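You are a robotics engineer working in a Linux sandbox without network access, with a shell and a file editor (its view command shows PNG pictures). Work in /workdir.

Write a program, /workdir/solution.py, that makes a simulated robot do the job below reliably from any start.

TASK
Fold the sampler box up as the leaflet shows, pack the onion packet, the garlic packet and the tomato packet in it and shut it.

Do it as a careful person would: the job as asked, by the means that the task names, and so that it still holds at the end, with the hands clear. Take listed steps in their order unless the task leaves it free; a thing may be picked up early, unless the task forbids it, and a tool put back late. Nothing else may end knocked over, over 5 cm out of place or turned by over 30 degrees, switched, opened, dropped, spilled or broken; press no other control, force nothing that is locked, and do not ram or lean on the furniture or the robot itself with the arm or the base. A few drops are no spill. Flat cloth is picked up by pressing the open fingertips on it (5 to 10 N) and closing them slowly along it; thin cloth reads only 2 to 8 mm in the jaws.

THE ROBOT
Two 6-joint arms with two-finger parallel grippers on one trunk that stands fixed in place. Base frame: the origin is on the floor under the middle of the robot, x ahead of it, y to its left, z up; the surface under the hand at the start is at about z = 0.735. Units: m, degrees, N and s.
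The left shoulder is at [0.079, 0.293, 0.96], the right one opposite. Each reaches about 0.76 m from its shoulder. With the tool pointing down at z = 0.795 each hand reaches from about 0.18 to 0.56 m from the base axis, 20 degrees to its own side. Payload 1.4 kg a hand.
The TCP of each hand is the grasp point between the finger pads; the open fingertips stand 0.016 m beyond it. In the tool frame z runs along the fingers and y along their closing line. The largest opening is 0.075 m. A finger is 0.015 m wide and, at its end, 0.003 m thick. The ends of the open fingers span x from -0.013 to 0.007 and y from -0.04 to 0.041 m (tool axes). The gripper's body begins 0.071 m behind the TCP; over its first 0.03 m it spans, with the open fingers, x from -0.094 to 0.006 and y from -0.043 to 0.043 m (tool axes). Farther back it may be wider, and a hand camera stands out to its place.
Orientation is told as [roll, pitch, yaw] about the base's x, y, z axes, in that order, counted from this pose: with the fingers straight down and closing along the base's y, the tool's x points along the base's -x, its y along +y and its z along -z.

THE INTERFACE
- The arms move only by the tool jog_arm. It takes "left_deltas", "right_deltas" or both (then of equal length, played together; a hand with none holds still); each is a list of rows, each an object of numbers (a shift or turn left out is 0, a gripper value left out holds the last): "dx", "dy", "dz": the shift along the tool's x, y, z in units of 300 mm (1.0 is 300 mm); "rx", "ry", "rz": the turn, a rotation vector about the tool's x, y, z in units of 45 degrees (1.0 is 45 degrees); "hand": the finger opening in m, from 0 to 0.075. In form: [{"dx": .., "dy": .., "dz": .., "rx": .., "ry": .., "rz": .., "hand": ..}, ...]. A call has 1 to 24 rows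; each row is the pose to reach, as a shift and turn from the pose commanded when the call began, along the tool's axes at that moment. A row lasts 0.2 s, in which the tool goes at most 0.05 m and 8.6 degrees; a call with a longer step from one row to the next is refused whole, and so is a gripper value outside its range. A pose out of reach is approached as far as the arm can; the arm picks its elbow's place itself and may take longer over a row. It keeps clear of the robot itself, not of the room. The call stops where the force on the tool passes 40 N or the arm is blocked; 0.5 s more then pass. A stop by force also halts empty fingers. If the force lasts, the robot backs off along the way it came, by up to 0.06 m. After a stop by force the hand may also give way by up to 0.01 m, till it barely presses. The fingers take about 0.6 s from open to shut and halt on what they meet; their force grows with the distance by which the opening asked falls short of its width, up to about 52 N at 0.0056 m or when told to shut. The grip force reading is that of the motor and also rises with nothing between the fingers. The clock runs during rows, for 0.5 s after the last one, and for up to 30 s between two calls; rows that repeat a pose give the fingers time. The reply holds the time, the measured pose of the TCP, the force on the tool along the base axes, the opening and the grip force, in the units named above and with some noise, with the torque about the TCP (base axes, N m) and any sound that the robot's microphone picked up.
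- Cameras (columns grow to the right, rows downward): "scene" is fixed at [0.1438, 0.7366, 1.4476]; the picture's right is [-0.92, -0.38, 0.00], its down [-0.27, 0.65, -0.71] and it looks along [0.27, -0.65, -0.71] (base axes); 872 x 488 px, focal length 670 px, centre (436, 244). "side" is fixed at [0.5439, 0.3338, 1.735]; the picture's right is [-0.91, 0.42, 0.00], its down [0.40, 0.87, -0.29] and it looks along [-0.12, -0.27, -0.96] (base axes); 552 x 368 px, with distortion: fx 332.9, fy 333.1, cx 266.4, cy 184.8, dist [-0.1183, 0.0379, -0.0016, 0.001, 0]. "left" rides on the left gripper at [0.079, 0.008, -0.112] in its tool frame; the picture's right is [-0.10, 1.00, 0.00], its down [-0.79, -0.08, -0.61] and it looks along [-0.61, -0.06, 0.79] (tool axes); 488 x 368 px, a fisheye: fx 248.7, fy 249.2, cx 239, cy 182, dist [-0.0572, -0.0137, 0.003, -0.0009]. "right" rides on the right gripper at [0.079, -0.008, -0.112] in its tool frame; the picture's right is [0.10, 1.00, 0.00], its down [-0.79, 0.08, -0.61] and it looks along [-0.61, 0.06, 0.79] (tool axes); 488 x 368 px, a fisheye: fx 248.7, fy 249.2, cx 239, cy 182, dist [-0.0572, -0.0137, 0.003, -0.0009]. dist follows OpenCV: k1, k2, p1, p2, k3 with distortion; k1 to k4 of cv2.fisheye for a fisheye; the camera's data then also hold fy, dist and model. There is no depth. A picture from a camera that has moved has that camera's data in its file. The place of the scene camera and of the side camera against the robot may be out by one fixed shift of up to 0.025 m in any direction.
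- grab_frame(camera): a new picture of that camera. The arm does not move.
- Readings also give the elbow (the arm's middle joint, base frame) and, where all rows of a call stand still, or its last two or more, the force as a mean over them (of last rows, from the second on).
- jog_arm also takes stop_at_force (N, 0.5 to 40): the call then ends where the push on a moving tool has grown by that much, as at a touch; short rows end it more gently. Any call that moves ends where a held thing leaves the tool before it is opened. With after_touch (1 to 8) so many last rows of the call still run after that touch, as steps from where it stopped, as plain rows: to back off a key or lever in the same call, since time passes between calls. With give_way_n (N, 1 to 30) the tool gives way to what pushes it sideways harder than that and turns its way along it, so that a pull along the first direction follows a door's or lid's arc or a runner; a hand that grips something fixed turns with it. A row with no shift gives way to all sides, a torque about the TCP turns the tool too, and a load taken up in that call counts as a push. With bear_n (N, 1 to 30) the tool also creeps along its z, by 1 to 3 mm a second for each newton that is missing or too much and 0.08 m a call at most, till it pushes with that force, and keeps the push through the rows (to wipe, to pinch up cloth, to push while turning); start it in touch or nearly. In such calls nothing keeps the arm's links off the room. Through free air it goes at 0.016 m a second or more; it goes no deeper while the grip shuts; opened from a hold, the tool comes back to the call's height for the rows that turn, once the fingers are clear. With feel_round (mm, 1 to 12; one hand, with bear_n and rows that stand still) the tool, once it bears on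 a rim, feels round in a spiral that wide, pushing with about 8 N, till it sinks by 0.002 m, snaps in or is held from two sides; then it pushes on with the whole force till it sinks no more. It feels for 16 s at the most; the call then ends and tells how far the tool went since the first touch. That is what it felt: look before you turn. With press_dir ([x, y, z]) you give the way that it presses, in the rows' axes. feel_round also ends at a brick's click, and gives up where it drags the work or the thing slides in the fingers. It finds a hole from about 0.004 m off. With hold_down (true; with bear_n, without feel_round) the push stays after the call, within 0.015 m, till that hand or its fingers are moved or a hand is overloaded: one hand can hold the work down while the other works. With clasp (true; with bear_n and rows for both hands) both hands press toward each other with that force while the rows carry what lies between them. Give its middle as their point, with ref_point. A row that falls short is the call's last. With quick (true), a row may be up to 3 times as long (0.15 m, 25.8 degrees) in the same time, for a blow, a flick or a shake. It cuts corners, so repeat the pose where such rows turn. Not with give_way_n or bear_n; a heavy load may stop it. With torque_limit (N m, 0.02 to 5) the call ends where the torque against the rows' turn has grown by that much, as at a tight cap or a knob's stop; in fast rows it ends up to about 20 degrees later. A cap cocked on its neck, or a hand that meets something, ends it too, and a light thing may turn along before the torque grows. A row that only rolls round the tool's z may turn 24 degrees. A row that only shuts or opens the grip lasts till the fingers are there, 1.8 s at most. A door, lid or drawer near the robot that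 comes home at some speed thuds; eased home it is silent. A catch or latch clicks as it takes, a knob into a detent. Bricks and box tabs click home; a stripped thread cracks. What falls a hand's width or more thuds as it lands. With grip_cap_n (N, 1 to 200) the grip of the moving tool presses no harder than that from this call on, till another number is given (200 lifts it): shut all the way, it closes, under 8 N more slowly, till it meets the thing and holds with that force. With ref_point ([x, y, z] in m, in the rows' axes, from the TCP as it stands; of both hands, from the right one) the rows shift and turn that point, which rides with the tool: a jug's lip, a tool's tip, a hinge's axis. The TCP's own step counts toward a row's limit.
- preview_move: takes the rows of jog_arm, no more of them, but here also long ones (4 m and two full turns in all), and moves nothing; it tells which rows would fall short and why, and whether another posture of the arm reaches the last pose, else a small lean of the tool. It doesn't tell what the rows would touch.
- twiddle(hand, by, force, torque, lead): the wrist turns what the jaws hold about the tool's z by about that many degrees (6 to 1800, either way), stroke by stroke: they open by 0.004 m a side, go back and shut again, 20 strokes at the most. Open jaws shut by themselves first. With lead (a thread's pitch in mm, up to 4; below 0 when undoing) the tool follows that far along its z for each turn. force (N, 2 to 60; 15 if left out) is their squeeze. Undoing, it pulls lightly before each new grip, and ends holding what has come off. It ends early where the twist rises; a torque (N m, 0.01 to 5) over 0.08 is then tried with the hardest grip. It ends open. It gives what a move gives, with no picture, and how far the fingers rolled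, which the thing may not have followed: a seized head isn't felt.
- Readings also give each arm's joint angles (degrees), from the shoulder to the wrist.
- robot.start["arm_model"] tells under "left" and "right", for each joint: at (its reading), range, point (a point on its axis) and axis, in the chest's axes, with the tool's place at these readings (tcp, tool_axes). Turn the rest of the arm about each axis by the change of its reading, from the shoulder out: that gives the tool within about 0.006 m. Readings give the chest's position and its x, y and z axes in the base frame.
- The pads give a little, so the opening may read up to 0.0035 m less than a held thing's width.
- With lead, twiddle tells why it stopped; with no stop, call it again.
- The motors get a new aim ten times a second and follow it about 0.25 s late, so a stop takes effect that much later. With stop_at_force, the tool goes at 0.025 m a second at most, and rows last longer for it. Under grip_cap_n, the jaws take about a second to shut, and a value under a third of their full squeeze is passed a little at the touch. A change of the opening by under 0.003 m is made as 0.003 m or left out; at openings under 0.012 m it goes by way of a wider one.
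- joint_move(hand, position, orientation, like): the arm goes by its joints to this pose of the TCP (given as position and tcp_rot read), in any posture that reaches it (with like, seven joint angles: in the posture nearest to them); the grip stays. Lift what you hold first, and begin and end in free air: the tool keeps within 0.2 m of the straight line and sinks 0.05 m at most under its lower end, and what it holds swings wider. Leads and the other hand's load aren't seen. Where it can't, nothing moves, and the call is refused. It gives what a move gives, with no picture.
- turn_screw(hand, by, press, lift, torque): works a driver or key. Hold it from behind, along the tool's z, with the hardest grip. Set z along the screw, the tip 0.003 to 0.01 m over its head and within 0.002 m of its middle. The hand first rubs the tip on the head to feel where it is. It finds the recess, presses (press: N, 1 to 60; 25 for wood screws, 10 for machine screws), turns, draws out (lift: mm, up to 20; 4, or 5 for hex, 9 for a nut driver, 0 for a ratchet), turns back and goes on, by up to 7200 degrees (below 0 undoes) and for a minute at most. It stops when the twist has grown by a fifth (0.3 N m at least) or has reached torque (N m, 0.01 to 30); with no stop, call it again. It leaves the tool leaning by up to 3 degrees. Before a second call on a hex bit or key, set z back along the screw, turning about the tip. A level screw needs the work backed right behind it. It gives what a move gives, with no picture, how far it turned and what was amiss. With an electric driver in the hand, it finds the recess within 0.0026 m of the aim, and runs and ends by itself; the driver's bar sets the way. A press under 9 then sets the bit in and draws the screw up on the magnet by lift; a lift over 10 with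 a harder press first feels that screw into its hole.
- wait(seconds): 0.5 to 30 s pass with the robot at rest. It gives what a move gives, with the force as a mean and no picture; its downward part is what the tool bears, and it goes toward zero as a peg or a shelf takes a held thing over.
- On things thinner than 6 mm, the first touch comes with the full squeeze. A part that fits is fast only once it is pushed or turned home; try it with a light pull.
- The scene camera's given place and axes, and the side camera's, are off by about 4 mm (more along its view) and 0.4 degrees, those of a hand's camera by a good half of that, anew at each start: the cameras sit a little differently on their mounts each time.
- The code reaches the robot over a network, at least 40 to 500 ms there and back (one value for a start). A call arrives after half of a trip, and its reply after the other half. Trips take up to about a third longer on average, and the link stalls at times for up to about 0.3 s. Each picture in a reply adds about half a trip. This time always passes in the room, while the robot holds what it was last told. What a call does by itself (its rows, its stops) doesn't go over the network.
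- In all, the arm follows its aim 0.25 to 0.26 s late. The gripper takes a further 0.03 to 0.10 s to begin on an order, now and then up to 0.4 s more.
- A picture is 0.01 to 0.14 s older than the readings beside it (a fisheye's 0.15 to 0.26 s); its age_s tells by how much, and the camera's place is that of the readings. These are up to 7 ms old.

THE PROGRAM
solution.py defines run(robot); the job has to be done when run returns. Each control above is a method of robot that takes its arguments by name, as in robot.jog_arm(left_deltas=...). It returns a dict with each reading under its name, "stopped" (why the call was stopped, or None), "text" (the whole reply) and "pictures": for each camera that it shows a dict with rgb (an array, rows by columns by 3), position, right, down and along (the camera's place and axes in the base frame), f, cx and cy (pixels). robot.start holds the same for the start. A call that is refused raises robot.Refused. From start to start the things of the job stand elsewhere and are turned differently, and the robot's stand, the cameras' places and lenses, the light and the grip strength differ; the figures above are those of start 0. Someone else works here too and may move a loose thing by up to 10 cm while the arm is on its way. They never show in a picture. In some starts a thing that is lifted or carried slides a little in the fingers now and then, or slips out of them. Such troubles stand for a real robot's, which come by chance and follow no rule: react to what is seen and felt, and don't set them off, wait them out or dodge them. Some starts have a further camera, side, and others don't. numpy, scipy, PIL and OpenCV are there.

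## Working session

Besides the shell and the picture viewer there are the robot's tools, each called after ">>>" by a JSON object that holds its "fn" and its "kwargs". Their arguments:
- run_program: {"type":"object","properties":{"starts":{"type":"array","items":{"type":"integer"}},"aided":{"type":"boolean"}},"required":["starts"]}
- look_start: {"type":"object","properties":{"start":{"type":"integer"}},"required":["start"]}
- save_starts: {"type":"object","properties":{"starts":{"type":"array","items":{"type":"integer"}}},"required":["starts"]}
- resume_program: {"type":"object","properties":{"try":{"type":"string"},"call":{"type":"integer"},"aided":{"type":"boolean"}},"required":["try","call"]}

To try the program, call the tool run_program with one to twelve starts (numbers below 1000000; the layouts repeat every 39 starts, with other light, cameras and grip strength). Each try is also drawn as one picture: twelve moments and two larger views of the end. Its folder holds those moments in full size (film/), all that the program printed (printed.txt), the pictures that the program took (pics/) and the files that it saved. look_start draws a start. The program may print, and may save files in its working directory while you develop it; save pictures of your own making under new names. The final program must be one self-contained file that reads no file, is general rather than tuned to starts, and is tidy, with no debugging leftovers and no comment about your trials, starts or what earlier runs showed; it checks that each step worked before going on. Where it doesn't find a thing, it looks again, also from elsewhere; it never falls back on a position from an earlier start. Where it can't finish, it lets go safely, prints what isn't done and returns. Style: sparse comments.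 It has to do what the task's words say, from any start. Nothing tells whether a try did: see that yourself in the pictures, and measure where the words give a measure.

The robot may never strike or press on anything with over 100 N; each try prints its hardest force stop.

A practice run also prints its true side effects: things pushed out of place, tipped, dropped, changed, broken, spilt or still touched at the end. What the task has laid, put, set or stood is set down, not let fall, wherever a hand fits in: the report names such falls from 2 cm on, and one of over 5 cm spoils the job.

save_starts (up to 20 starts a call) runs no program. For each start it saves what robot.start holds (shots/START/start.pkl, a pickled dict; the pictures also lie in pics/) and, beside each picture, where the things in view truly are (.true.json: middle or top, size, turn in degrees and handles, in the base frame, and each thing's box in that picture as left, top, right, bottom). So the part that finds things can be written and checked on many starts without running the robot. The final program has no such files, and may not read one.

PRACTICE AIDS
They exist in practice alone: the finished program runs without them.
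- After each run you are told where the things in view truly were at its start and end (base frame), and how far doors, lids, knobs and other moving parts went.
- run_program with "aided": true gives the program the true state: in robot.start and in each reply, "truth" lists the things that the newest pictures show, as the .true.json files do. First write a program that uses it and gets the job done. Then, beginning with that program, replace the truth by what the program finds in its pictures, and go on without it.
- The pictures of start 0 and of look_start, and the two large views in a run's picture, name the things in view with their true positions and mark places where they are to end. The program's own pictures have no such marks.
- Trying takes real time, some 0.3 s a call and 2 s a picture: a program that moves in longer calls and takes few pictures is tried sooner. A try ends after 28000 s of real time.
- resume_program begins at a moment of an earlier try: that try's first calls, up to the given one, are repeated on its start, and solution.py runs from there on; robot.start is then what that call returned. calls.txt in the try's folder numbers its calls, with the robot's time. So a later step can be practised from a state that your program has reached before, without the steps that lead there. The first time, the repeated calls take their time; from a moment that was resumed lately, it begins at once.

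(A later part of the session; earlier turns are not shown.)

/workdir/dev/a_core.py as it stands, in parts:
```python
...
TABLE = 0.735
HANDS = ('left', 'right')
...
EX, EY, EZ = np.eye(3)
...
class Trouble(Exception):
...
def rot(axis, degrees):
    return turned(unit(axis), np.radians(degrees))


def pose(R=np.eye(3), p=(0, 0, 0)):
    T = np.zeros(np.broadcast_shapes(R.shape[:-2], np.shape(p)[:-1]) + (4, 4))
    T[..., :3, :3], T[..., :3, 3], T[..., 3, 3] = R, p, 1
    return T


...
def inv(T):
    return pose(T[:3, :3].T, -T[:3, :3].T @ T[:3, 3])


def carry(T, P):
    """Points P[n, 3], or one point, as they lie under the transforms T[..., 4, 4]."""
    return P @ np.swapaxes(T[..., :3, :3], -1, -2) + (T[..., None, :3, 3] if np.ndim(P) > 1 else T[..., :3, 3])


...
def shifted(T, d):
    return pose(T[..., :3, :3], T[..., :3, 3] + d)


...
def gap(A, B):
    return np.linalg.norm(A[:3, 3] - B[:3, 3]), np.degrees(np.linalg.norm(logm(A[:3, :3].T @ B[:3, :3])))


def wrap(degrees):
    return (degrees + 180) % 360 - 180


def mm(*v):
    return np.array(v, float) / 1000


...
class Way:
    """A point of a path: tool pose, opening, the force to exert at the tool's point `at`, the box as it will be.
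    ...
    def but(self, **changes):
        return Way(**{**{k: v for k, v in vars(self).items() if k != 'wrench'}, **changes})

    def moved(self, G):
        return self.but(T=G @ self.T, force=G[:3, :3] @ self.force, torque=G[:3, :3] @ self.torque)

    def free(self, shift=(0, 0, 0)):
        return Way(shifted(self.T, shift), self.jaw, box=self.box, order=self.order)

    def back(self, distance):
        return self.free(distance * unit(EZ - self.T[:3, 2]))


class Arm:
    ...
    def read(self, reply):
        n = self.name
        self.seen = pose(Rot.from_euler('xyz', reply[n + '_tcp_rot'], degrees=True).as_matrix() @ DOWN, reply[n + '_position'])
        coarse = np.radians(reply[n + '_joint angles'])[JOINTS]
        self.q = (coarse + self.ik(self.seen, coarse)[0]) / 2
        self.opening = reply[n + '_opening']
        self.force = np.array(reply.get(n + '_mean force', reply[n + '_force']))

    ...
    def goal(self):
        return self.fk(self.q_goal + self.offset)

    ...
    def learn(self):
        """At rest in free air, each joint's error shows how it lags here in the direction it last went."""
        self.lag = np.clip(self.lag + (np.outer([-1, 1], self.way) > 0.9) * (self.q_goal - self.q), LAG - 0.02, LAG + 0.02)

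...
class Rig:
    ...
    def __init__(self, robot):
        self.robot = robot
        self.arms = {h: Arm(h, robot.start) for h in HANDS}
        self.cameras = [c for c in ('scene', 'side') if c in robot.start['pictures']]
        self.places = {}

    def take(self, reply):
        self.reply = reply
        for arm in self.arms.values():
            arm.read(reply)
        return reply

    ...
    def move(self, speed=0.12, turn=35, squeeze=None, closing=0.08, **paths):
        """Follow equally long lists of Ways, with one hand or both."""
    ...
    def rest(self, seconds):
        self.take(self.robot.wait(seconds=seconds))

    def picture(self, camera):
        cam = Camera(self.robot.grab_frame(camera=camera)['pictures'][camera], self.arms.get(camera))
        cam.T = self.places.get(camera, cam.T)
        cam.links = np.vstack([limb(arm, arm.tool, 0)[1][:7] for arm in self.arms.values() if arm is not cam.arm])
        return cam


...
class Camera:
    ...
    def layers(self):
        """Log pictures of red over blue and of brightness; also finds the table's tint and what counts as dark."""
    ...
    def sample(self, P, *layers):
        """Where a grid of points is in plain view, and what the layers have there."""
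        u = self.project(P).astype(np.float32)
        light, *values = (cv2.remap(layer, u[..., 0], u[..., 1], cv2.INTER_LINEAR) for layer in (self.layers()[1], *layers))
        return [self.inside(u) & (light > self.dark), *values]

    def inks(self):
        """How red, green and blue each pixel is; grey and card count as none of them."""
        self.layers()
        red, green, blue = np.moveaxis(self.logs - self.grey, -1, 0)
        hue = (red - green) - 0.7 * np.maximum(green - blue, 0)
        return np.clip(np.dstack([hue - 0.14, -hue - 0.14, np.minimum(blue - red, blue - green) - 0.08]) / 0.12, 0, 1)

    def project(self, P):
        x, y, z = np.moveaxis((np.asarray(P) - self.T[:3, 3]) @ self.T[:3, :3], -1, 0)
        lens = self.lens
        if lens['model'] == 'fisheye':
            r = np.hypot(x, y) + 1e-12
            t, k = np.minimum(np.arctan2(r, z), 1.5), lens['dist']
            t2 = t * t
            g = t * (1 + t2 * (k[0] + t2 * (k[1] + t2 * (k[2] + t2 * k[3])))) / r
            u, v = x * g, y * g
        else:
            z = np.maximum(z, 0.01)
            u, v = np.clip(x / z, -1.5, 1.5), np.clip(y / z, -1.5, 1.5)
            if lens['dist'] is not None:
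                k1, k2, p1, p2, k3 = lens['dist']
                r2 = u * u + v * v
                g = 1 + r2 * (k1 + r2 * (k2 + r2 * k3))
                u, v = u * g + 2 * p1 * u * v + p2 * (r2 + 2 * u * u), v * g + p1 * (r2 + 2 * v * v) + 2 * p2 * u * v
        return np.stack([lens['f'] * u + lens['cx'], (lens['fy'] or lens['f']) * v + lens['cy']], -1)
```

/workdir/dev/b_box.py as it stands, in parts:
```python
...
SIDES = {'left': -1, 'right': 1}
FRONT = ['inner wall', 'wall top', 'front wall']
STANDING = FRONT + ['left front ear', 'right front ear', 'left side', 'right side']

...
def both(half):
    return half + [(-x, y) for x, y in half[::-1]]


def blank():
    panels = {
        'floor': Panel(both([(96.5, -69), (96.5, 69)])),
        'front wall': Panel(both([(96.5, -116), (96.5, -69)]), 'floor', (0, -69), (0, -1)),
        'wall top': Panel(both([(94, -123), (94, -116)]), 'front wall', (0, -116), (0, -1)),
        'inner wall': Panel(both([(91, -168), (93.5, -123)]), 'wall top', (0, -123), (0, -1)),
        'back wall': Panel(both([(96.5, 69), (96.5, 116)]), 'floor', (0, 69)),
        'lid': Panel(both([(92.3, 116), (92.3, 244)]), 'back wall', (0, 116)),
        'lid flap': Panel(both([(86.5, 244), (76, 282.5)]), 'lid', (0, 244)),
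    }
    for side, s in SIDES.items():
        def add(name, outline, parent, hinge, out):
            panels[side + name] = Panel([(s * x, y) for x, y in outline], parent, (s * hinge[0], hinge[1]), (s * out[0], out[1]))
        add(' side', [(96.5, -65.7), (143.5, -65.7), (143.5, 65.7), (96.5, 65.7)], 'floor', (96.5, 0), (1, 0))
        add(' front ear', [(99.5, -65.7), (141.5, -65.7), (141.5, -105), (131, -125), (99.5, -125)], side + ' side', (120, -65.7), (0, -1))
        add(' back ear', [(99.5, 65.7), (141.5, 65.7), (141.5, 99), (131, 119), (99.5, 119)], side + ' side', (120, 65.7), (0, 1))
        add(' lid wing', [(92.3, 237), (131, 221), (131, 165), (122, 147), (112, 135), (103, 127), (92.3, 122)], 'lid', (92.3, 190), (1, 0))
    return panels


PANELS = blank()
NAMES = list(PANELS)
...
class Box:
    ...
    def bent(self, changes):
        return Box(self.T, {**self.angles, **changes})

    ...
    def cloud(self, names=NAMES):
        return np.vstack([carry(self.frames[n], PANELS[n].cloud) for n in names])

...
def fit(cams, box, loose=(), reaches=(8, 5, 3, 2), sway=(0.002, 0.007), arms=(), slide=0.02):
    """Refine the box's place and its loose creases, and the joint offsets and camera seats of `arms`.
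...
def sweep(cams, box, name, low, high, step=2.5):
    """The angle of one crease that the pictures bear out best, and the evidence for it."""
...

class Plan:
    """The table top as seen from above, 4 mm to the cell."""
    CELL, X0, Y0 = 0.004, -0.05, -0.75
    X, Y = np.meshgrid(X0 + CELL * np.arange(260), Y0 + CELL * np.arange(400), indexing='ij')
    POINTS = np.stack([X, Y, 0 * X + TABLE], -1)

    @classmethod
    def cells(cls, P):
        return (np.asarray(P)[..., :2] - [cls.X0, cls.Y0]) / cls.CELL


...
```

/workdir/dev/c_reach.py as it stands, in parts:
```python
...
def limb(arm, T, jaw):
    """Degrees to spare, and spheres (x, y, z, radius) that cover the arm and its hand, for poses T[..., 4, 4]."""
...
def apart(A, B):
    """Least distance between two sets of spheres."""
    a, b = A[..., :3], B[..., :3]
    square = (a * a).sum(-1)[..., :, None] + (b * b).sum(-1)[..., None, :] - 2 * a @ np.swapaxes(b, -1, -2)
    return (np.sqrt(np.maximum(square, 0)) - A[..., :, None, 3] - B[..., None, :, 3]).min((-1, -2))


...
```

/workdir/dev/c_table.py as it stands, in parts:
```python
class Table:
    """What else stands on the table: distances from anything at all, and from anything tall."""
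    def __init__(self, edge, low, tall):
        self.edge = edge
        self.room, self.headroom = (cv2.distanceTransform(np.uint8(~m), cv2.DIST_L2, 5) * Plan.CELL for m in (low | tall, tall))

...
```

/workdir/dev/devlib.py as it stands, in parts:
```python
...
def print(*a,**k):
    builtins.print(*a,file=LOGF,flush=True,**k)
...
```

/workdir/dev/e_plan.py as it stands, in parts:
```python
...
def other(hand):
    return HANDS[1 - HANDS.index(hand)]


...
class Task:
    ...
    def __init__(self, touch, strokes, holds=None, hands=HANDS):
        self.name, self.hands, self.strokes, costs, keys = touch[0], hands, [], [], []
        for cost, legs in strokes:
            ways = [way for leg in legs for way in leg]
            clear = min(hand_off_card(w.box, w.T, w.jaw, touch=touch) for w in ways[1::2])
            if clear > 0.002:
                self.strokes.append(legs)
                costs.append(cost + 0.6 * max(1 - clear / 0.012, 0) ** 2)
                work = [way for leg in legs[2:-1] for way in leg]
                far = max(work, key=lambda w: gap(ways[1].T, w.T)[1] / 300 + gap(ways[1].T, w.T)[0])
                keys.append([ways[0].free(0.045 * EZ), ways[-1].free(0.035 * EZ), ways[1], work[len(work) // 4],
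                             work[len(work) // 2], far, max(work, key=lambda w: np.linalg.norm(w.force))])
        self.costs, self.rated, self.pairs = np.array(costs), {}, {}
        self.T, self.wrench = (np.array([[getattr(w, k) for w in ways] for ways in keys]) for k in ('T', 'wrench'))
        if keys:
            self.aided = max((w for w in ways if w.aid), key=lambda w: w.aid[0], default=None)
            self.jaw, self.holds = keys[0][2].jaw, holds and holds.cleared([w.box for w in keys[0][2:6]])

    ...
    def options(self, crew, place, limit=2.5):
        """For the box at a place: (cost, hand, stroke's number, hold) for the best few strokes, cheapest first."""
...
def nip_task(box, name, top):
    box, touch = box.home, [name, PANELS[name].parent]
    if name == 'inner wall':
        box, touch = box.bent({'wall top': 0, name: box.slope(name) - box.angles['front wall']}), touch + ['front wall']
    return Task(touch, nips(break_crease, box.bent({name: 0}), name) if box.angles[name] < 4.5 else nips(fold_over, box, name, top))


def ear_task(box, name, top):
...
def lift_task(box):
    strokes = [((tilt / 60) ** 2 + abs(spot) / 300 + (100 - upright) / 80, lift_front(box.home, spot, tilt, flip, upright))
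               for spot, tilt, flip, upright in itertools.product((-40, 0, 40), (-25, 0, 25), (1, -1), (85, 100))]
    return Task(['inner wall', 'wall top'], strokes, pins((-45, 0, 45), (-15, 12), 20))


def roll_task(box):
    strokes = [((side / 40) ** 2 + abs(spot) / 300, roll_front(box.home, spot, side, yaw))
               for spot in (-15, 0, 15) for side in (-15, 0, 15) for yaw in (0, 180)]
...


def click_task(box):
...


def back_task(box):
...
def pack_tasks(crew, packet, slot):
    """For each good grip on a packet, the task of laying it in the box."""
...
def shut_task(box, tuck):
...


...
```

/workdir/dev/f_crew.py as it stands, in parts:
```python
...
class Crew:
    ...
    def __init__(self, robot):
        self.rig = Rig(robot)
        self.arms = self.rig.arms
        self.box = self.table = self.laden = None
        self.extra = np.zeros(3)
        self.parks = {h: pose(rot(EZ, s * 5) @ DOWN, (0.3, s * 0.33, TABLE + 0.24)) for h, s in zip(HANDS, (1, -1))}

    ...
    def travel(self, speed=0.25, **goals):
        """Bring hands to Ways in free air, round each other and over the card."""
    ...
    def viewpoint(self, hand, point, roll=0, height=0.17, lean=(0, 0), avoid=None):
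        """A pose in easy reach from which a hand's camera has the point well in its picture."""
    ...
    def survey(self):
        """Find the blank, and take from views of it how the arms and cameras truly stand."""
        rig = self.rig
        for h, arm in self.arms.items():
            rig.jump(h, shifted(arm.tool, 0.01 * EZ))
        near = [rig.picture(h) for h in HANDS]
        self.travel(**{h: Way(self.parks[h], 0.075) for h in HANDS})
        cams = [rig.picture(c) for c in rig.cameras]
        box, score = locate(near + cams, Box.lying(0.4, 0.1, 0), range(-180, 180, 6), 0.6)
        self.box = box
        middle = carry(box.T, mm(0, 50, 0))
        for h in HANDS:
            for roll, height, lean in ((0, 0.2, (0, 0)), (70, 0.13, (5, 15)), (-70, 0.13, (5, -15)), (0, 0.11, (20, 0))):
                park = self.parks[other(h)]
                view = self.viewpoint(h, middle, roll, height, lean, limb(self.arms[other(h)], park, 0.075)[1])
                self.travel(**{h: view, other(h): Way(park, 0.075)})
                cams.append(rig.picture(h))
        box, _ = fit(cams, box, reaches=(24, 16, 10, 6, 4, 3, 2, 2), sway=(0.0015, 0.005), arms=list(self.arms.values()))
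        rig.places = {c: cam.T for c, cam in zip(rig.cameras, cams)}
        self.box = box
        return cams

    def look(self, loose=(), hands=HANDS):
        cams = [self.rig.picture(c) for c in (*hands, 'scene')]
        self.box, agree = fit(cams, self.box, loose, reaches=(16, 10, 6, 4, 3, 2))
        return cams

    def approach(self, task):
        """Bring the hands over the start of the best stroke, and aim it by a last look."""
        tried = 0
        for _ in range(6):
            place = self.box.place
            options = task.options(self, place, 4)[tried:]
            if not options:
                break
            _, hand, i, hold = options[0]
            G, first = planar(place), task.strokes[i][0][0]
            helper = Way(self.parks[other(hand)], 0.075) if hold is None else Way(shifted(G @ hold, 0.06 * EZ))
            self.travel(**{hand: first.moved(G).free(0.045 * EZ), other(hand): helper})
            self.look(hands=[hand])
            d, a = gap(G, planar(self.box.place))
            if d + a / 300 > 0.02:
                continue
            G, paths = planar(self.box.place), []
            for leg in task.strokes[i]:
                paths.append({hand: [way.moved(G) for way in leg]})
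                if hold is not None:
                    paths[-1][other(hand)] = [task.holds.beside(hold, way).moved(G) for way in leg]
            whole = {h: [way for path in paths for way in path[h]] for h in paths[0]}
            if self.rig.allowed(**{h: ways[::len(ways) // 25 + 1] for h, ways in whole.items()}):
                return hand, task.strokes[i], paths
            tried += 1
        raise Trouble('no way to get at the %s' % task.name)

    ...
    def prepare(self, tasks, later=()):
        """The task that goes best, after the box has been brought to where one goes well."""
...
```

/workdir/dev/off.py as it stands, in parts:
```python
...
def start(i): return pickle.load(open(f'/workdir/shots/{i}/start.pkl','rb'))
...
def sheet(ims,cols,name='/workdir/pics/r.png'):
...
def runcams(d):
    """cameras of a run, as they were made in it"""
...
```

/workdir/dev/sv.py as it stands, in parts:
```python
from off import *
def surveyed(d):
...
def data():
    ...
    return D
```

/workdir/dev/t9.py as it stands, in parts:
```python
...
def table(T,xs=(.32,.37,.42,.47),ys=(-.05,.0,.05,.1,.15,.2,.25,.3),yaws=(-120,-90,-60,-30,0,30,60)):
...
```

View /workdir/pics/r.png

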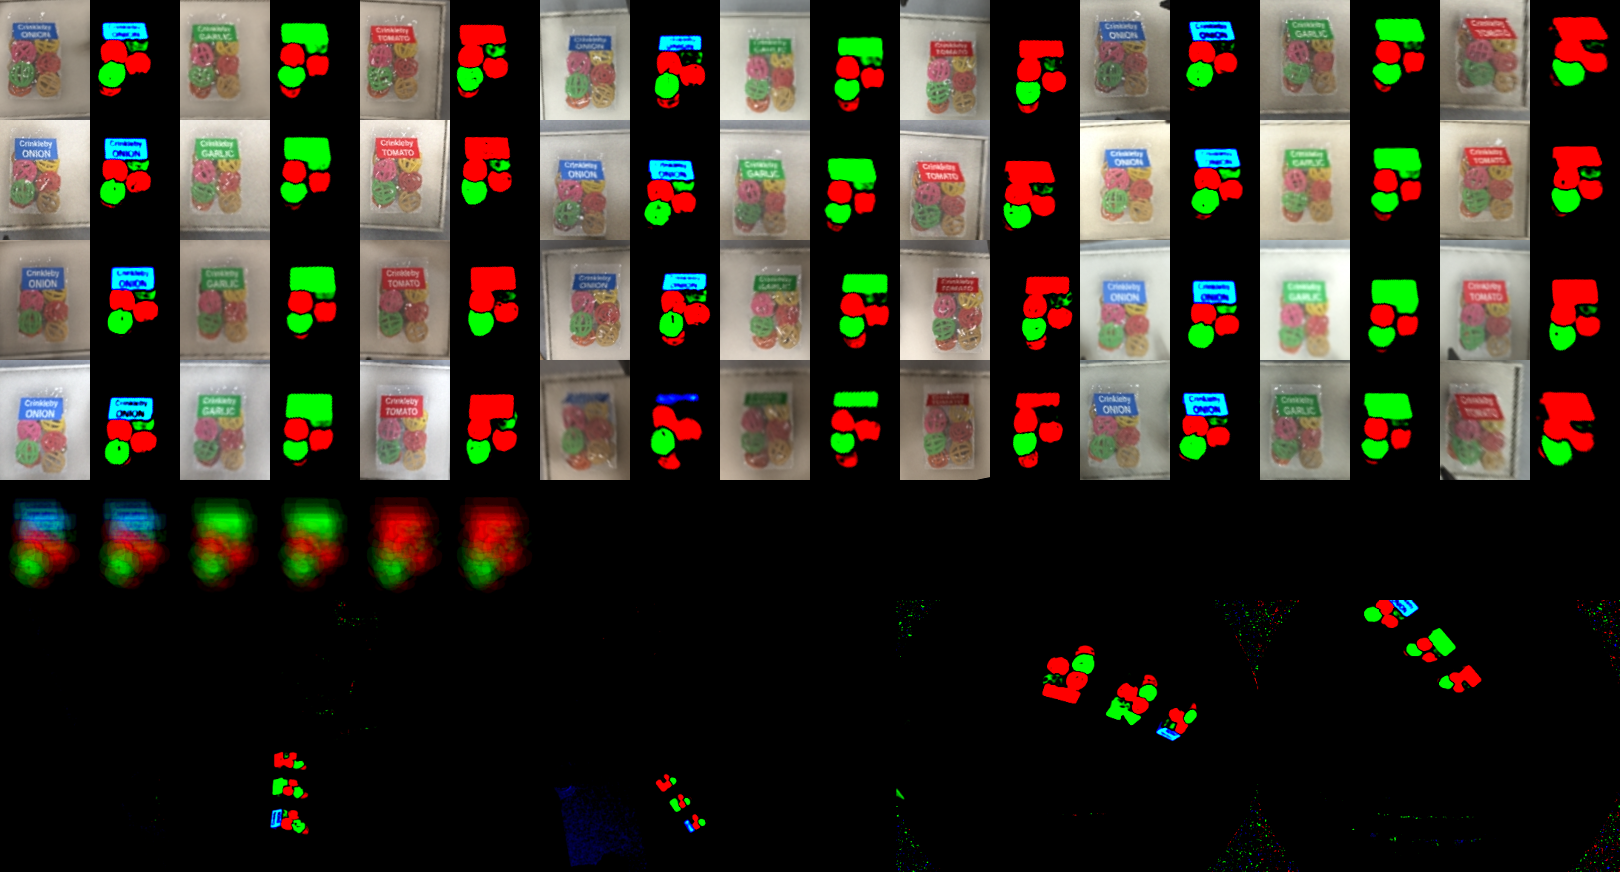

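```bash
cd /workdir/dev && python3 - <<'E'
s=open('a_core.py').read()
old=s[s.index("        return np.clip(np.dstack([hue"):s.index("    def project(self, P):")]
s=s.replace(old,'''        return np.clip(np.dstack([hue - 0.14, np.minimum(-hue - 0.14, green - blue), np.minimum(blue - red, blue - green) - 0.1]) / 0.12, 0, 1)

''')
open('a_core.py','w').write(s)
s=open('c_table.py').read()
head='''

# ---------------------------------------------------------------- the table and the packets

PACKETS = {'onion': 2, 'garlic': 1, 'tomato': 0}
TRAY_TOP = TABLE + 0.006


def packet_print(name, yaw, cell):
    """What a packet shows from above in red, green and blue: three of its rings and its label, and nothing round them."""
    n = int(0.056 / cell)
    x, y = np.tensordot(rot(EZ, -yaw)[:2, :2], np.mgrid[-n:n + 1, -n:n + 1] * cell * 1000, 1)
    parts = [(0, np.hypot(x + 11.5, y - 2) - 11), (0, np.hypot(x - 12, y + 6) - 11), (1, np.hypot(x + 12.5, y + 20) - 11.5),
             (PACKETS[name], np.maximum(np.abs(x) - 21, np.abs(y - 24) - 10))]
    inks = np.zeros(x.shape + (3,), np.float32)
    for ink, beyond in parts:
        inks[..., ink] += np.clip(0.5 - beyond / 4, 0, 1)
    return (1.6 * inks - 0.6 * ((np.abs(x) < 27) & (np.abs(y) < 44))[..., None]).astype(np.float32) / inks.sum()


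def find_packet(cams, name, around, radius, cell=0.002, height=TRAY_TOP):
    """The pose of a packet's underside, with x across it, and how well the pictures match it (1 at best)."""
    n = int((radius + 0.056) / cell)
    grid = np.mgrid[-n:n + 1, -n:n + 1, 0:1].reshape(3, 2 * n + 1, -1).transpose(1, 2, 0) * cell + [*around[:2], height + 0.014]
    views = [cam.sample(grid, cam.inks()) for cam in cams]
    seen = np.maximum(sum(valid * 1.0 for valid, _ in views), 1)
    inks = (sum(inks * valid[..., None] for valid, inks in views) / seen[..., None]).astype(np.float32)

    def match(yaw):
        _, score, _, (j, i) = cv2.minMaxLoc(cv2.matchTemplate(inks, packet_print(name, yaw, cell), cv2.TM_CCORR))
        return score, yaw, i + int(0.056 / cell), j + int(0.056 / cell)
    yaw = max(map(match, range(-180, 180, 12)))[1]
    score, yaw, i, j = max(map(match, yaw + np.arange(-8, 8.1, 2)))
    return pose(rot(EZ, yaw), (*grid[i, j, :2], height)), score


def covering(T, V):
    """The cells of the plan that a convex outline V covers under a transform."""
    cells = np.zeros(Plan.X.shape, np.uint8)
    return cv2.fillConvexPoly(cells, np.int32(Plan.cells(carry(T, V))[:, ::-1] * 16), 1, shift=4) > 0


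def tray_under(packets):
    corners = np.array([(1, 1, 0), (1, -1, 0), (-1, -1, 0), (-1, 1, 0)]) * mm(60, 68, 0)
    return np.any([covering(T, corners) for T in packets], 0)


def map_table(cams, box, packets):
    """Lines that most views agree on give the table's near edge and the foot of what stands at its back."""
    slopes = []
    for cam in cams:
        valid, light = cam.sample(Plan.POINTS, cam.layers()[1])
        slope = np.abs([cv2.Sobel(light, -1, 0, 1), cv2.Sobel(light, -1, 1, 0)]) / 8
        slopes.append(np.ma.array(np.minimum(slope, 0.06), mask=[cv2.erode(np.uint8(valid), None) == 0] * 2))
    across, along = np.ma.median(np.ma.array(slopes), 0).filled(0.06)
    tray = tray_under(packets)
    known = cv2.dilate(np.uint8(tray | np.any([covering(box.frames[n], PANELS[n].V) for n in NAMES], 0)), np.ones((9, 9))) > 0
    line = np.where(known, 0.02, cv2.GaussianBlur(across, (1, 5), 1))
    line = np.min([np.median(line[:, (Plan.Y[0] > a) & (Plan.Y[0] < b)], 1) for a, b in ((-0.3, 0.1), (0.1, 0.45), (0.47, 0.62))], 0)
    xs = Plan.X[:, 0]
    edge = max([0.13, *xs[(line > 0.012) & (xs < 0.42)]]) - 0.004
    busy = (cv2.GaussianBlur(np.hypot(across, along), (0, 0), 2) > 0.022) & ~known & (Plan.X > 0.52) & (np.abs(Plan.Y - 0.16) < 0.46)
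    _, labels, stats, _ = cv2.connectedComponentsWithStats(np.uint8(busy))
    return Table(edge, tray, np.maximum.accumulate(busy & (stats[labels, cv2.CC_STAT_AREA] > 250), 0))
'''
s=s.replace("self.edge = edge\n","self.edge, self.tall = edge, tall\n")
open('c_table.py','w').write(head+s)
E
cat > t15.py <<'E'
from sv import *
D=data();ims=[]
for k in sorted(D):
    box,use,more=D[k];th=more[-1].info['truth'];t0=time.time();Ps=[]
    print(k,end=' ')
    for cam,n in ((more[-2],'onion'),(more[-3],'garlic'),(more[-1],'tomato')):
        t=th[n+' packet'];T=pose(rot(EZ,t['yaw']),t['centre'])
        P,sc=find_packet(use,n,(.48,-.15),.36,.004);Ps.append(P);Q,s2=find_packet([cam],n,P[:3,3],.11)
        e=lambda P:'%d,%d,%d'%(*(carry(inv(T),P[:3,3])[:2]*1e3),wrap(np.degrees(np.arctan2(P[1,0],P[0,0]))-t['yaw']))
        print(n[0],e(P),'%.2f'%sc,e(Q),'%.2f'%s2,'|',end=' ')
    t1=time.time();tb=map_table(use,box,Ps);print('edge %.3f'%tb.edge,'%.1f %.1f'%(t1-t0,time.time()-t1))
    C=[np.where(v[...,None],c,np.nan) for v,c in (cam.sample(Plan.POINTS,cam.rgb) for cam in use)]
    import warnings;warnings.simplefilter('ignore')
    c=np.uint8(np.nan_to_num(np.nanmedian(C,0)));c[(tb.room>0)&(tb.room<.006)]=(255,0,0);c[int((tb.edge-Plan.X0)/Plan.CELL)]=(0,255,0)
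    ims.append(c[::-1,::-1].copy());cv2.putText(ims[-1],str(k),(3,14),0,.5,(255,255,0),1)
sheet(ims,4)
E
time python3 t15.py
```

```text
0 o -9,2,-4 0.62 -11,4,-2 0.70 | g -7,1,-3 0.54 -9,2,-3 0.73 | t -9,3,-2 0.61 -12,0,-2 0.73 | edge 0.150 0.9 0.1
2 o 3,1,-1 0.71 3,-5,-1 0.68 | g 7,-1,-4 0.69 4,-11,-2 0.74 | t 8,-3,0 0.68 4,-12,-1 0.73 | edge 0.166 0.9 0.1
3 o 7,5,-1 0.51 -2,5,-1 0.75 | g 9,5,-4 0.41 5,6,0 0.77 | t -3,27,-70 0.41 7,6,-1 0.73 | edge 0.302 0.9 0.1
5 o -2,3,-2 0.64 -8,6,-2 0.75 | g -3,1,-5 0.61 -9,5,-5 0.74 | t -2,0,-4 0.59 -9,8,-2 0.77 | edge 0.126 0.9 0.1
7 o 1,-13,-4 0.52 -4,-13,-2 0.75 | g 2,-16,-3 0.46 -3,-14,-5 0.74 | t 3,-16,-4 0.61 -4,-15,0 0.76 | edge 0.226 0.9 0.1
10 o 9,1,-1 0.48 1,0,-1 0.73 | g 7,-3,-4 0.46 2,-2,-2 0.75 | t 9,0,-3 0.54 2,0,0 0.76 | edge 0.414 0.9 0.1
12 o -3,-5,-2 0.51 -2,-1,0 0.77 | g 0,-7,-7 0.55 -2,-4,-3 0.74 | t -2,-6,-2 0.48 -1,-2,0 0.78 | edge 0.126 0.9 0.1
14 o 3,-1,-1 0.58 10,-5,-3 0.69 | g 1,-3,-2 0.61 9,-7,-2 0.74 | t 3,-4,-1 0.45 11,-9,-1 0.68 | edge 0.286 0.9 0.1
22 o 1,-13,-2 0.63 -1,-16,-2 0.76 | g 1,-13,2 0.62 0,-16,-1 0.73 | t 1,-13,1 0.62 0,-16,0 0.76 | edge 0.374 0.9 0.1
26 o 0,-11,-6 0.27 -4,-12,-2 0.68 | g -5,-10,-3 0.69 -7,-10,-3 0.74 | t -6,-11,0 0.68 -3,-10,-2 0.76 | edge 0.382 0.9 0.1
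28 o -1,1,-1 0.40 1,-1,-3 0.52 | g -1,0,-4 0.54 -1,-2,0 0.65 | t -3,0,0 0.51 2,-3,-1 0.57 | edge 0.306 0.9 0.1
37 o 0,-15,-2 0.58 -9,-7,-2 0.76 | g 1,-19,-5 0.54 -6,-10,-3 0.74 | t 2,-17,0 0.57 -5,-11,-2 0.69 | edge 0.322 0.9 0.1
real	0m14.818s
user	0m14.572s
sys	0m0.632s
```

View /workdir/pics/r.png

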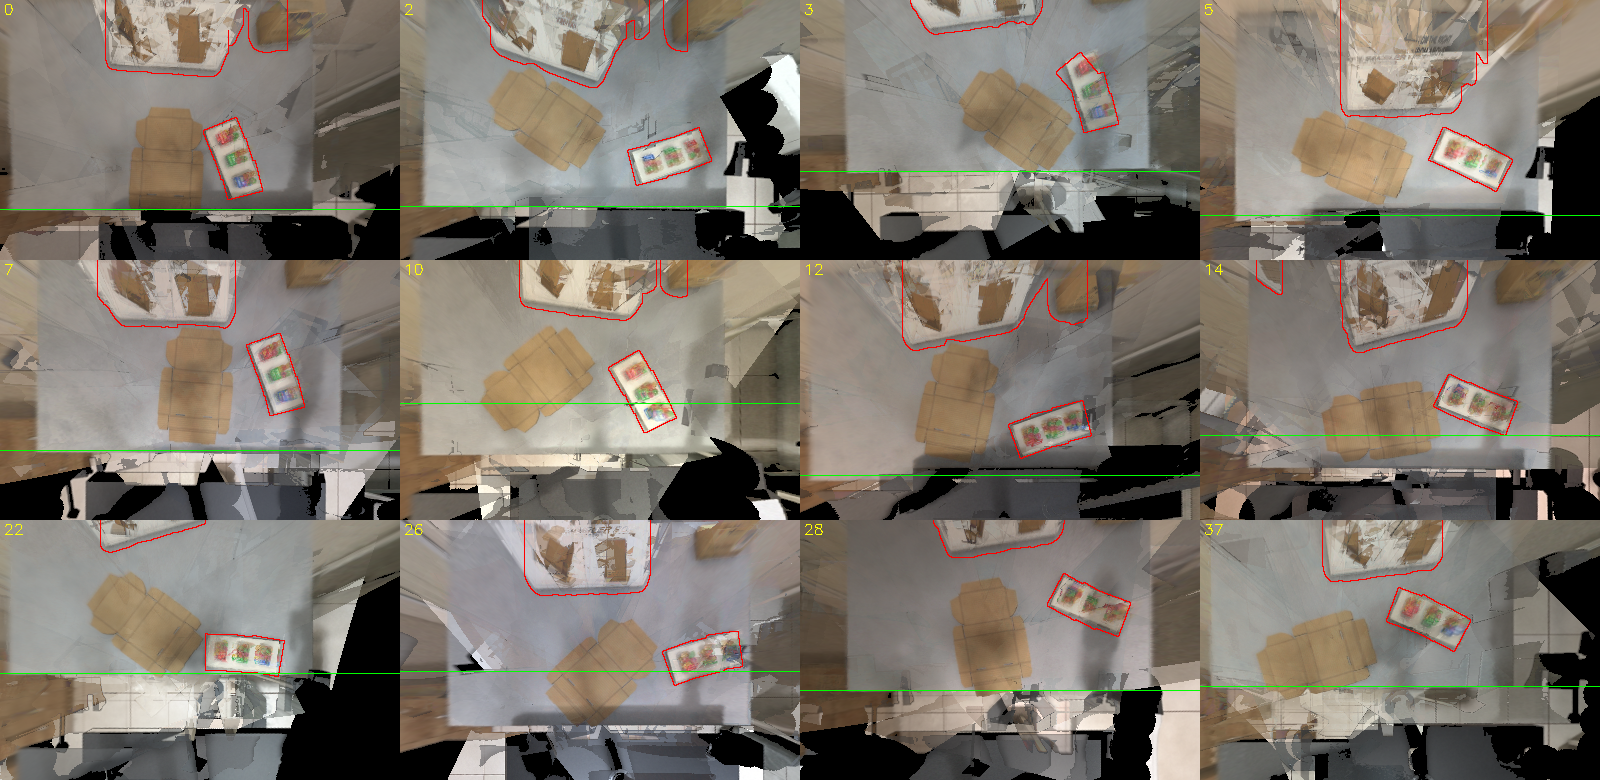

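```bash
cd /workdir/dev && python3 - <<'E'
s=open('c_table.py').read()
s=s.replace("np.hypot(x + 11.5, y - 2) - 11), (0, np.hypot(x - 12, y + 6) - 11), (1, np.hypot(x + 12.5, y + 20) - 11.5)","np.hypot(x + 11.4, y - 2.5) - 11), (0, np.hypot(x - 11.8, y + 6.6) - 11), (1, np.hypot(x + 13.2, y + 19.5) - 11.5)")
old=s[s.index("    line = np.where(known"):s.index("    xs = Plan.X[:, 0]")]
s=s.replace(old,'''    line = np.ma.array(cv2.GaussianBlur(across, (1, 5), 1), mask=known)
    line = np.min([np.ma.median(line[:, (Plan.Y[0] > a) & (Plan.Y[0] < b)], 1).filled(1) for a, b in ((-0.3, 0.1), (0.1, 0.45), (0.47, 0.64))], 0)
''')
open('c_table.py','w').write(s)
E
python3 t15.py | sed 's/|.*edge/ edge/'; cat > t16.py <<'E'
from off import *
for d in sys.argv[1:]:
    arms,cams=runcams(d)
    print(d,len(cams),[(c.info['name'][0],round(c.info['t'])) for c in cams][:60])
E
python3 t16.py ../runs/043_start11 ../runs/048_start11
```

```text
0 o -9,2,0 0.63 -11,4,0 0.70  edge 0.150 0.9 0.1
2 o 7,0,2 0.71 5,-5,-1 0.69  edge 0.166 0.9 0.1
3 o 7,5,0 0.51 -2,5,0 0.76  edge 0.302 0.9 0.1
5 o -2,3,0 0.65 -8,6,-2 0.76  edge 0.126 0.9 0.1
7 o 1,-13,0 0.52 -4,-13,-2 0.76  edge 0.226 0.9 0.1
10 o 9,1,0 0.49 3,-1,0 0.74  edge 0.214 0.9 0.1
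12 o 0,-6,-2 0.52 -2,-1,0 0.77  edge 0.126 0.9 0.1
14 o 3,-1,-1 0.59 10,-5,-1 0.70  edge 0.162 0.9 0.1
22 o 1,-13,0 0.62 -1,-16,-2 0.76  edge 0.374 1.0 0.1
26 o 0,-11,-4 0.28 -4,-12,-2 0.69  edge 0.170 1.0 0.1
28 o -1,1,0 0.41 1,-1,-1 0.52  edge 0.306 1.0 0.1
37 o 0,-15,-2 0.58 -9,-7,0 0.76  edge 0.318 0.9 0.1
../runs/043_start11 51 [('s', 176), ('l', 185), ('s', 185), ('l', 206), ('s', 206), ('l', 221), ('s', 221), ('l', 231), ('s', 231), ('l', 254), ('s', 254), ('l', 287), ('s', 287), ('l', 321), ('s', 321), ('l', 338), ('s', 338), ('l', 342), ('s', 342), ('l', 374), ('s', 374), ('l', 390), ('s', 390), ('r', 401), ('s', 401), ('l', 428), ('s', 428), ('l', 442), ('s', 442), ('r', 451), ('s', 451), ('l', 483), ('s', 483), ('l', 498), ('s', 498), ('l', 503), ('s', 503), ('l', 518), ('s', 518), ('l', 532), ('s', 532), ('r', 558), ('s', 558), ('r', 560), ('s', 560), ('l', 586), ('s', 586), ('l', 601), ('s', 601), ('r', 609), ('s', 609)]
../runs/048_start11 26 [('s', 659), ('l', 664), ('s', 664), ('s', 680), ('l', 689), ('s', 689), ('l', 706), ('s', 706), ('l', 728), ('s', 728), ('l', 756), ('s', 756), ('l', 782), ('s', 782), ('l', 784), ('s', 784), ('l', 805), ('s', 805), ('l', 819), ('s', 819), ('l', 840), ('s', 840), ('l', 858), ('s', 858), ('l', 876), ('s', 876)]
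```

```bash
cd /workdir/dev && python3 - <<'E'
s=open('f_crew.py').read()
old=s[s.index("        self.box = box\n        return cams\n"):s.index("    def approach(self, task):")]
new='''        self.box = box
        self.packets = {name: find_packet(cams, name, (0.48, -0.15), 0.36, 0.004)[0] for name in PACKETS}
        self.packets = {name: self.seek(name) for name in PACKETS}
        self.table = map_table(cams, box, self.packets.values())

    def gaze(self, point, roll=0, height=0.16, hands=HANDS):
        """Pictures of a point from the hand that is nearer to it, or from both."""
        goals, avoid = {h: Way(self.parks[h], 0.075) for h in HANDS}, None
        for h in sorted(hands, key=lambda h: np.linalg.norm(self.arms[h].points[0] - point)):
            if len(hands) == 1:
                avoid = limb(self.arms[other(h)], self.parks[other(h)], 0.075)[1]
            view = self.viewpoint(h, point, roll, height, avoid=avoid)
            spheres = limb(self.arms[h], view.T, 0.075)[1]
            if avoid is None or apart(spheres, avoid) > 0.04:
                goals[h], avoid = view, spheres
        with contextlib.suppress(Trouble):
            self.travel(**goals)
        return [self.rig.picture(h) for h in hands]

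    def seek(self, name):
        """Where a packet lies: looked for where it was, then all over the table from several places."""
        spots = [self.packets[name][:3, 3], self.box.T[:3, 3], *(np.array([0.45, y, TABLE]) for y in (-0.3, -0.1, 0.1, 0.3))]
        for spot in spots:
            cams = self.gaze(spot, hands=['left' if spot[1] > 0.05 else 'right'])
            packet, score = find_packet(cams, name, spot, 0.16)
            if score > 0.45:
                return packet
        raise Trouble('the %s packet is not to be seen' % name)

    def look(self, hands=HANDS):
        cams = [self.rig.picture(c) for c in (*hands, 'scene')]
        self.box, agree = fit(cams, self.box, reaches=(16, 10, 6, 4, 3, 2))
        return cams

    def measure(self, spans):
        """Find the box anew, with the creases that may have moved within their spans."""
        cams = [self.rig.picture(c) for c in HANDS]
        cams += self.gaze(self.box.cloud(list(spans) or ['floor']).mean(0) * [1, 1, 0] + TABLE * EZ)
        cams += [self.rig.picture(c) for c in self.rig.cameras]
        self.box = read_box(cams, self.box, spans)

'''
s=s.replace(old,new)
s=s.replace("self.box = self.table = self.laden = None","self.box = self.table = self.packets = self.laden = None")
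s=s.replace("""                self.look(hands=[hand])
                return count""","""                self.measure({})
                return count""")
open('f_crew.py','w').write(s)
s=open('b_box.py').read()
s=s.replace('''class Plan:
''','''def read_box(cams, box, spans):
    box, _ = fit(cams, box, reaches=(24, 16, 10, 6, 4, 3))
    for name, (low, high) in spans.items():
        box = box.bent({name: sweep(cams, box, name, low, high)[0]})
    return fit(cams, box, list(spans), reaches=(5, 3, 2))[0]


class Plan:
''')
open('b_box.py','w').write(s)
E
cat > g_job.py <<'E'


# ---------------------------------------------------------------- the job

EARS = [name for name in NAMES if 'ear' in name]
WINGS = [name for name in NAMES if 'wing' in name]
LOCKED = {**dict.fromkeys(STANDING, 90), 'wall top': 80, 'inner wall': 100}


class Job(Crew):
    def attempt(self, tasks, spans):
        """Do whichever of the tasks goes best and see what came of it; spans(name) tells what that may have moved."""
        task = None
        try:
            task = self.prepare(tasks)
            self.perform(task)
            done = True
        except Trouble as trouble:
            self.snag, done = trouble, False
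            self.recover()
        self.measure(spans(task.name) if task else {})
        return done

    def bend(self, goals, make, spans, tries):
        """Work on creases until each of them rests beyond its goal."""
        for left in range(tries, -1, -1):
            todo = [name for name, goal in goals.items() if self.bend_of(name) < goal]
            if not todo:
                return
            if left:
                self.attempt([make(name) for name in todo], spans)
        raise Trouble('the %s will not stay folded' % todo[0])

    def bend_of(self, name):
        return self.box.slope(name) if name == 'inner wall' else self.box.angles[name]

    def upward(self, name):
        return {name: (max(self.box.angles[name] - 15, -5), 110)}

    def fold_sides(self):
        self.bend({'left side': 80, 'right side': 80}, lambda name: nip_task(self.box, name, 160), self.upward, 14)

    def fold_ears(self, names=EARS, back=60):
        self.bend({name: 60 if 'front' in name else back for name in names}, lambda name: ear_task(self.box, name, 135 if 'front' in name else 170),
                  lambda name: {PANELS[name].parent: (65, 95), **self.upward(name)}, 3 * len(names))

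    def lock_front(self):
        self.bend({'inner wall': 55}, lambda name: nip_task(self.box, name, 138), lambda name: self.upward('wall top'), 8)
        sides = {'left side': (65, 95), 'right side': (65, 95)}
        for _ in range(6):
            if self.box.angles['front wall'] < 28:
                self.attempt([lift_task(self.box)], lambda name: {**sides, 'front wall': (0, 70), 'wall top': (10, 80)})
                continue
            try:
                self.perform(self.prepare([roll_task(self.box)]))
            except Trouble as trouble:
                self.snag = trouble
                self.recover()
                self.measure({**sides, 'front wall': (20, 95), 'wall top': (10, 100), 'inner wall': (0, 110)})
                continue
            self.box = self.box.bent(LOCKED)
            self.measure({})
            for _ in range(3):
                self.attempt([click_task(self.box)], lambda name: {})
                if self.rig.clicks:
                    self.box = self.box.bent(dict.fromkeys(FRONT, 90))
                    return
        raise Trouble('the front wall is not locked')

    def fold_lid_edges(self):
        self.bend({**dict.fromkeys(WINGS, 85), 'lid flap': 52}, lambda name: nip_task(self.box, name, 105 if name == 'lid flap' else 170), self.upward, 14)

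    def raise_back(self):
        self.bend({'back wall': 36}, lambda name: back_task(self.box), lambda name: {'back wall': (0, 70), 'lid': (-10, 25)}, 6)

    def in_box(self, packet):
        x, y, _ = carry(inv(self.box.T), packet[:3, 3])
        return abs(x) < 0.08 and abs(y) < 0.04

    def take(self, name, task):
        """Grip a packet and lift it; tells whether it is in the hand."""
        hand, packet = task.hands[0], self.packets[name]
        self.travel(**{hand: Way(shifted(packet @ task.grip, 0.07 * EZ), 0.073), other(hand): Way(self.parks[other(hand)], 0.075)})
        found, score = find_packet([self.rig.picture(hand)], name, packet[:3, 3], 0.04, 0.0015)
        if score < 0.4 or gap(found, packet) > (0.025,) or gap(found, packet)[1] > 12:
            return False
        way = Way(found @ task.grip, 0.073)
        self.rig.move(0.08, **{hand: [way.free(0.03 * EZ)]})
        self.arms[hand].learn()
        self.rig.move(0.05, **{hand: [way]})
        way = way.but(jaw=0.052, order=0)
        self.rig.move(squeeze=10, **{hand: [way]})
        self.rig.rest(0.5)
        if not 0.045 < self.arms[hand].opening < 0.058:
            raise Trouble('the %s hand missed the %s packet' % (hand, name))
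        self.rig.move(0.08, **{hand: [way.free(0.09 * EZ)]})
        return True

    def pack(self):
        for name, slot in zip(PACKETS, (-57, 57, 0)):
            for _ in range(5):
                self.packets[name] = self.seek(name)
                if self.in_box(self.packets[name]):
                    break
                try:
                    task = self.prepare(pack_tasks(self, self.packets[name], slot))
                    if self.take(name, task):
                        self.laden = task.hands[0]
                        self.perform(task)
                        self.packets[name] = shifted(self.box.T, self.box.T[:3, 0] * slot / 1000)
                except Trouble as trouble:
                    self.snag = trouble
                    self.recover()
                self.laden = None
            else:
                raise Trouble('the %s packet is not in the box' % name)

    def shut(self):
        self.attempt([shut_task(self.box, 10)], lambda name: {'back wall': (30, 95), 'lid': (0, 100)})

    def steps(self):
        return [self.survey, self.fold_sides, self.fold_ears, self.lock_front, lambda: self.fold_ears([n for n in EARS if 'back' in n], 86),
                self.fold_lid_edges, self.raise_back, self.pack, self.shut]
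E
python3 - <<'E'
s=open('/workdir/dev/a_core.py').read()
s=s.replace("        self.places = {}\n","        self.places, self.clicks = {}, 0\n")
s=s.replace("""        self.reply = reply
""","""        self.reply = reply
        self.clicks += sum(line.count('click') for line in reply['text'].splitlines() if 'heard' in line)
""")
open('/workdir/dev/a_core.py','w').write(s)
E
cat > dry.py <<'E'
from sv import *
I=lambda v:','.join(str(int(round(x))) for x in v)
SH=lambda n:''.join(w[0] for w in n.split()).upper()
class Fake:
    def __init__(s,i): s.start=start(i%39)
class Dry(Job):
    def recover(s): pass
    def measure(s,spans): pass
    def seek(s,n): return s.packets[n]
    def take(s,n,t): return True
    def perform(s,task):
        o=task.options(s,s.box.place,4)
        if not o: print('X',SH(task.name),end=' ');raise Trouble('none')
        c,hand,i,hold=o[0];n=task.name;a=s.box.angles;legs=task.strokes[i];slide=len(task.touch)==2 and task.touch==['left side','right side']
        if slide: print('~',end='');return hand
        print('%s%s%.1f'%(SH(n),hand[0],c),end=' ')
        top=max(w.box.angles.get(n,0) for l in legs for w in l)
        if 'ear' in n: ch={n:.62*(top-12)}
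        elif n in('left side','right side') or 'wing' in n: ch={n:35 if a[n]<4 else 88}
        elif n=='lid flap': ch={n:30 if a[n]<4 else 60}
        elif task.touch==['inner wall','wall top','front wall']: 
            if max(w.box.angles['front wall'] for l in legs for w in l)>80: s.rig.clicks=1;ch={}
            else: ch={'wall top':20 if a['wall top']<4 else 62}
        elif task.touch==['inner wall','wall top']: ch={'front wall':40,'wall top':35}
        elif 'wing' in task.touch[-1]: ch={}
        elif n=='lid': ch={'back wall':43}
        else: ch={}
        if task.touch==['left lid wing','right lid wing']: ch={'back wall':25}
        s.box=s.box.bent(ch);return hand
    def slide(s,t):
        r=Job.slide(s,t)
        if r: print('(%s)'%I(s.box.place*[100,100,1]),end=' ')
        return r
if __name__=='__main__':
  D=data()
  for k in map(int,sys.argv[1:]):
    box,use,more=D[k];j=Dry(Fake(k));j.box=box;t0=time.time()
    j.packets={n:find_packet(use+more[-3:],n,(.48,-.15),.36,.004)[0] for n in PACKETS};j.table=map_table(use,box,j.packets.values())
    print('#',k,I(box.place*[100,100,1]),'edge %.2f:'%j.table.edge,end=' ')
    try:
        for f in j.steps()[1:]: f()
    except Trouble as e: print('FAIL',e,end=' ')
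    print('%.0fs'%(time.time()-t0),flush=True)
E
sed -i 's/self.name, self.hands, self.strokes, costs, keys = touch\[0\], hands, \[\], \[\], \[\]/self.name, self.touch, self.hands, self.strokes, costs, keys = touch[0], touch, hands, [], [], []/' e_plan.py
export OMP_NUM_THREADS=1 OPENBLAS_NUM_THREADS=1; (timeout 560 python3 dry.py 0 2 3 5 7 10 > d1.txt 2>&1 &  timeout 560 python3 dry.py 12 14 22 26 28 37 > d2.txt 2>&1; wait); cat d1.txt d2.txt | cut -c1-900
```

```text
# 0 27,18,-93 edge 0.15: RSl0.1 RSl0.1 LSl0.6 LSl0.4 RBEr0.4 LBEl0.7 ~(38,35,-162) RFEl0.2 LFEl0.3 IWl0.1 IWl0.1 ~(42,17,-54) IWr0.6 ~(34,17,0) IWr0.6 IWl0.0 RBEl0.4 ~(34,17,-18) LBEl0.3 LFl0.0 LFl0.0 LLWl0.2 LLWl0.2 RLWl0.3 RLWl0.4 LLWl0.5 Ll0.8 Fl0.1 Fl0.1 Fl0.2 ~(34,17,0) Ll0.1 19s
# 2 48,22,-34 edge 0.17: LSl0.1 LSl1.1 ~(42,26,-36) RSl0.4 RSl0.3 LBEl0.1 ~(38,17,-18) LFEl0.5 RBEl0.5 RFEr0.9 RFEr0.2 IWl0.1 IWl0.1 IWr0.6 IWr0.9 IWl0.0 RBEl0.3 ~(38,17,-36) LBEl0.3 LLWl0.0 LFl0.2 LFl0.1 LLWl0.5 ~(38,17,-18) RLWl0.4 RLWl0.5 LLWl0.8 ~(31,12,-18) Ll0.5 Fr0.1 Fr0.2 Fr0.2 Ll0.8 25s
# 3 48,-6,-35 edge 0.30: LSr0.1 LSr0.2 ~(48,-6,-54) RSr0.3 RSr0.2 LFEl0.4 RFEr0.8 RFEr0.1 ~(38,-6,-90) RBEr0.1 LBEl0.4 ~(48,-10,-72) IWr0.3 ~(48,4,-72) IWl0.4 IWr0.4 ~(45,4,-54) IWr0.5 IWl0.0 LBEl0.3 ~(42,-1,-54) RBEr0.3 LLWl0.9 ~(42,-1,18) RLWl0.0 RLWl0.0 LFl0.0 LFl0.1 ~(52,-6,18) LLWl0.4 ~(48,-1,-36) LLWl0.4 ~(48,-6,-18) Ll0.6 Fr0.1 Traceback (most recent call last):
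  File "/workdir/dev/dry.py", line 41, in <module>
    for f in j.steps()[1:]: f()
                            ~^^
  File "/workdir/dev/g_job.py", line 106, in pack
    task = self.prepare(pack_tasks(self, self.packets[name], slot))
  File "/workdir/dev/f_crew.py", line 244, in prepare
    best = min(tasks, key=lambda task: task.cost(self, self.box.place))
ValueError: min() iterable argument is empty
# 12 36,23,-101 edge 0.13: LSl0.0 LSl0.0 RSl0.0 RSl0.0 LBEl0.7 LBEl0.1 ~(42,26,-162) RFEl0.1 LFEl0.2 RBEl0.3 IWl0.1 IWl0.1 ~(48,-1,-144) IWl0.5 IWl0.8 IWl0.3 RBEr0.3 ~(34,26,-144) RLWl0.0 RLWl0.1 LLWl0.5 LLWl0.3 LFl0.7 LFl0.5 ~(34,17,-126) LLWr0.4 ~(38,17,-144) Lr0.7 ~(45,6,-43) Fr0.3 ~(52,-10,-144) Fr0.1 Fr0.2 ~(48,-2,-155) Lr0.9 23s
# 14 34,7,9 edge 0.16: RSl0.2 RSl0.0 LSl0.8 LSl0.3 RFEr0.2 RBEl0.3 ~(38,12,0) LBEl0.2 LFEl0.4 IWl0.1 IWl0.1 IWr0.5 IWr0.5 IWl0.0 RBEl0.4 ~(38,12,-18) LBEl0.3 LFl0.0 LFl0.0 LLWl0.0 LLWl0.4 RLWl0.5 RLWl0.6 LLWl0.4 Ll0.7 Fr0.2 Fr0.3 Fr0.2 Ll0.6 16s
# 22 54,22,-37 edge 0.37: LSl0.4 X LS X LS X LS X LS X LS X LS X LS X LS X LS X LS X LS X LS X LS FAIL the left side will not stay folded 9s
# 26 34,8,-137 edge 0.17: LSl0.0 LSl0.0 RSl0.1 RSl0.0 RBEr0.3 LFEl0.3 LBEl0.9 LBEl0.2 ~(42,8,-144) RFEr0.3 IWl0.1 IWl0.6 IWl0.4 IWl0.8 IWl0.0 RBEl0.2 LFr0.5 LFr0.4 RLWr0.7 ~(38,8,-180) RLWr0.3 LLWr0.3 LLWr0.3 ~(38,8,-144) LLWr0.4 Lr0.6 ~(34,4,-126) Fr0.2 Fr0.0 Fr0.0 ~(34,4,-162) Lr0.1 16s
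# 28 46,8,-80 edge 0.31: LSl0.1 LSl0.4 RSr0.7 ~(45,8,-90) RSl0.5 ~(45,-1,-36) LBEl0.0 RFEr0.2 LFEl0.2 ~(42,-1,0) RBEl0.4 IWr0.1 IWr0.2 IWr0.6 IWr0.5 IWr0.0 LBEr0.2 RBEl0.4 LFl0.0 LFl0.1 RLWl0.5 RLWl0.3 ~(42,-1,-18) LLWl0.0 ~(52,-6,18) LLWl0.4 ~(48,-1,-36) LLWl0.4 ~(48,-6,-18) Ll0.6 Traceback (most recent call last):
  File "/workdir/dev/dry.py", line 41, in <module>
    for f in j.steps()[1:]: f()
                            ~^^
  File "/workdir/dev/g_job.py", line 106, in pack
    task = self.prepare(pack_tasks(self, self.packets[name], slot))
  File "/workdir/dev/f_crew.py", line 244, in prepare
    best = min(tasks, key=lambda task: task.cost(self, self.box.place))
ValueError: min() iterable argument is empty
```

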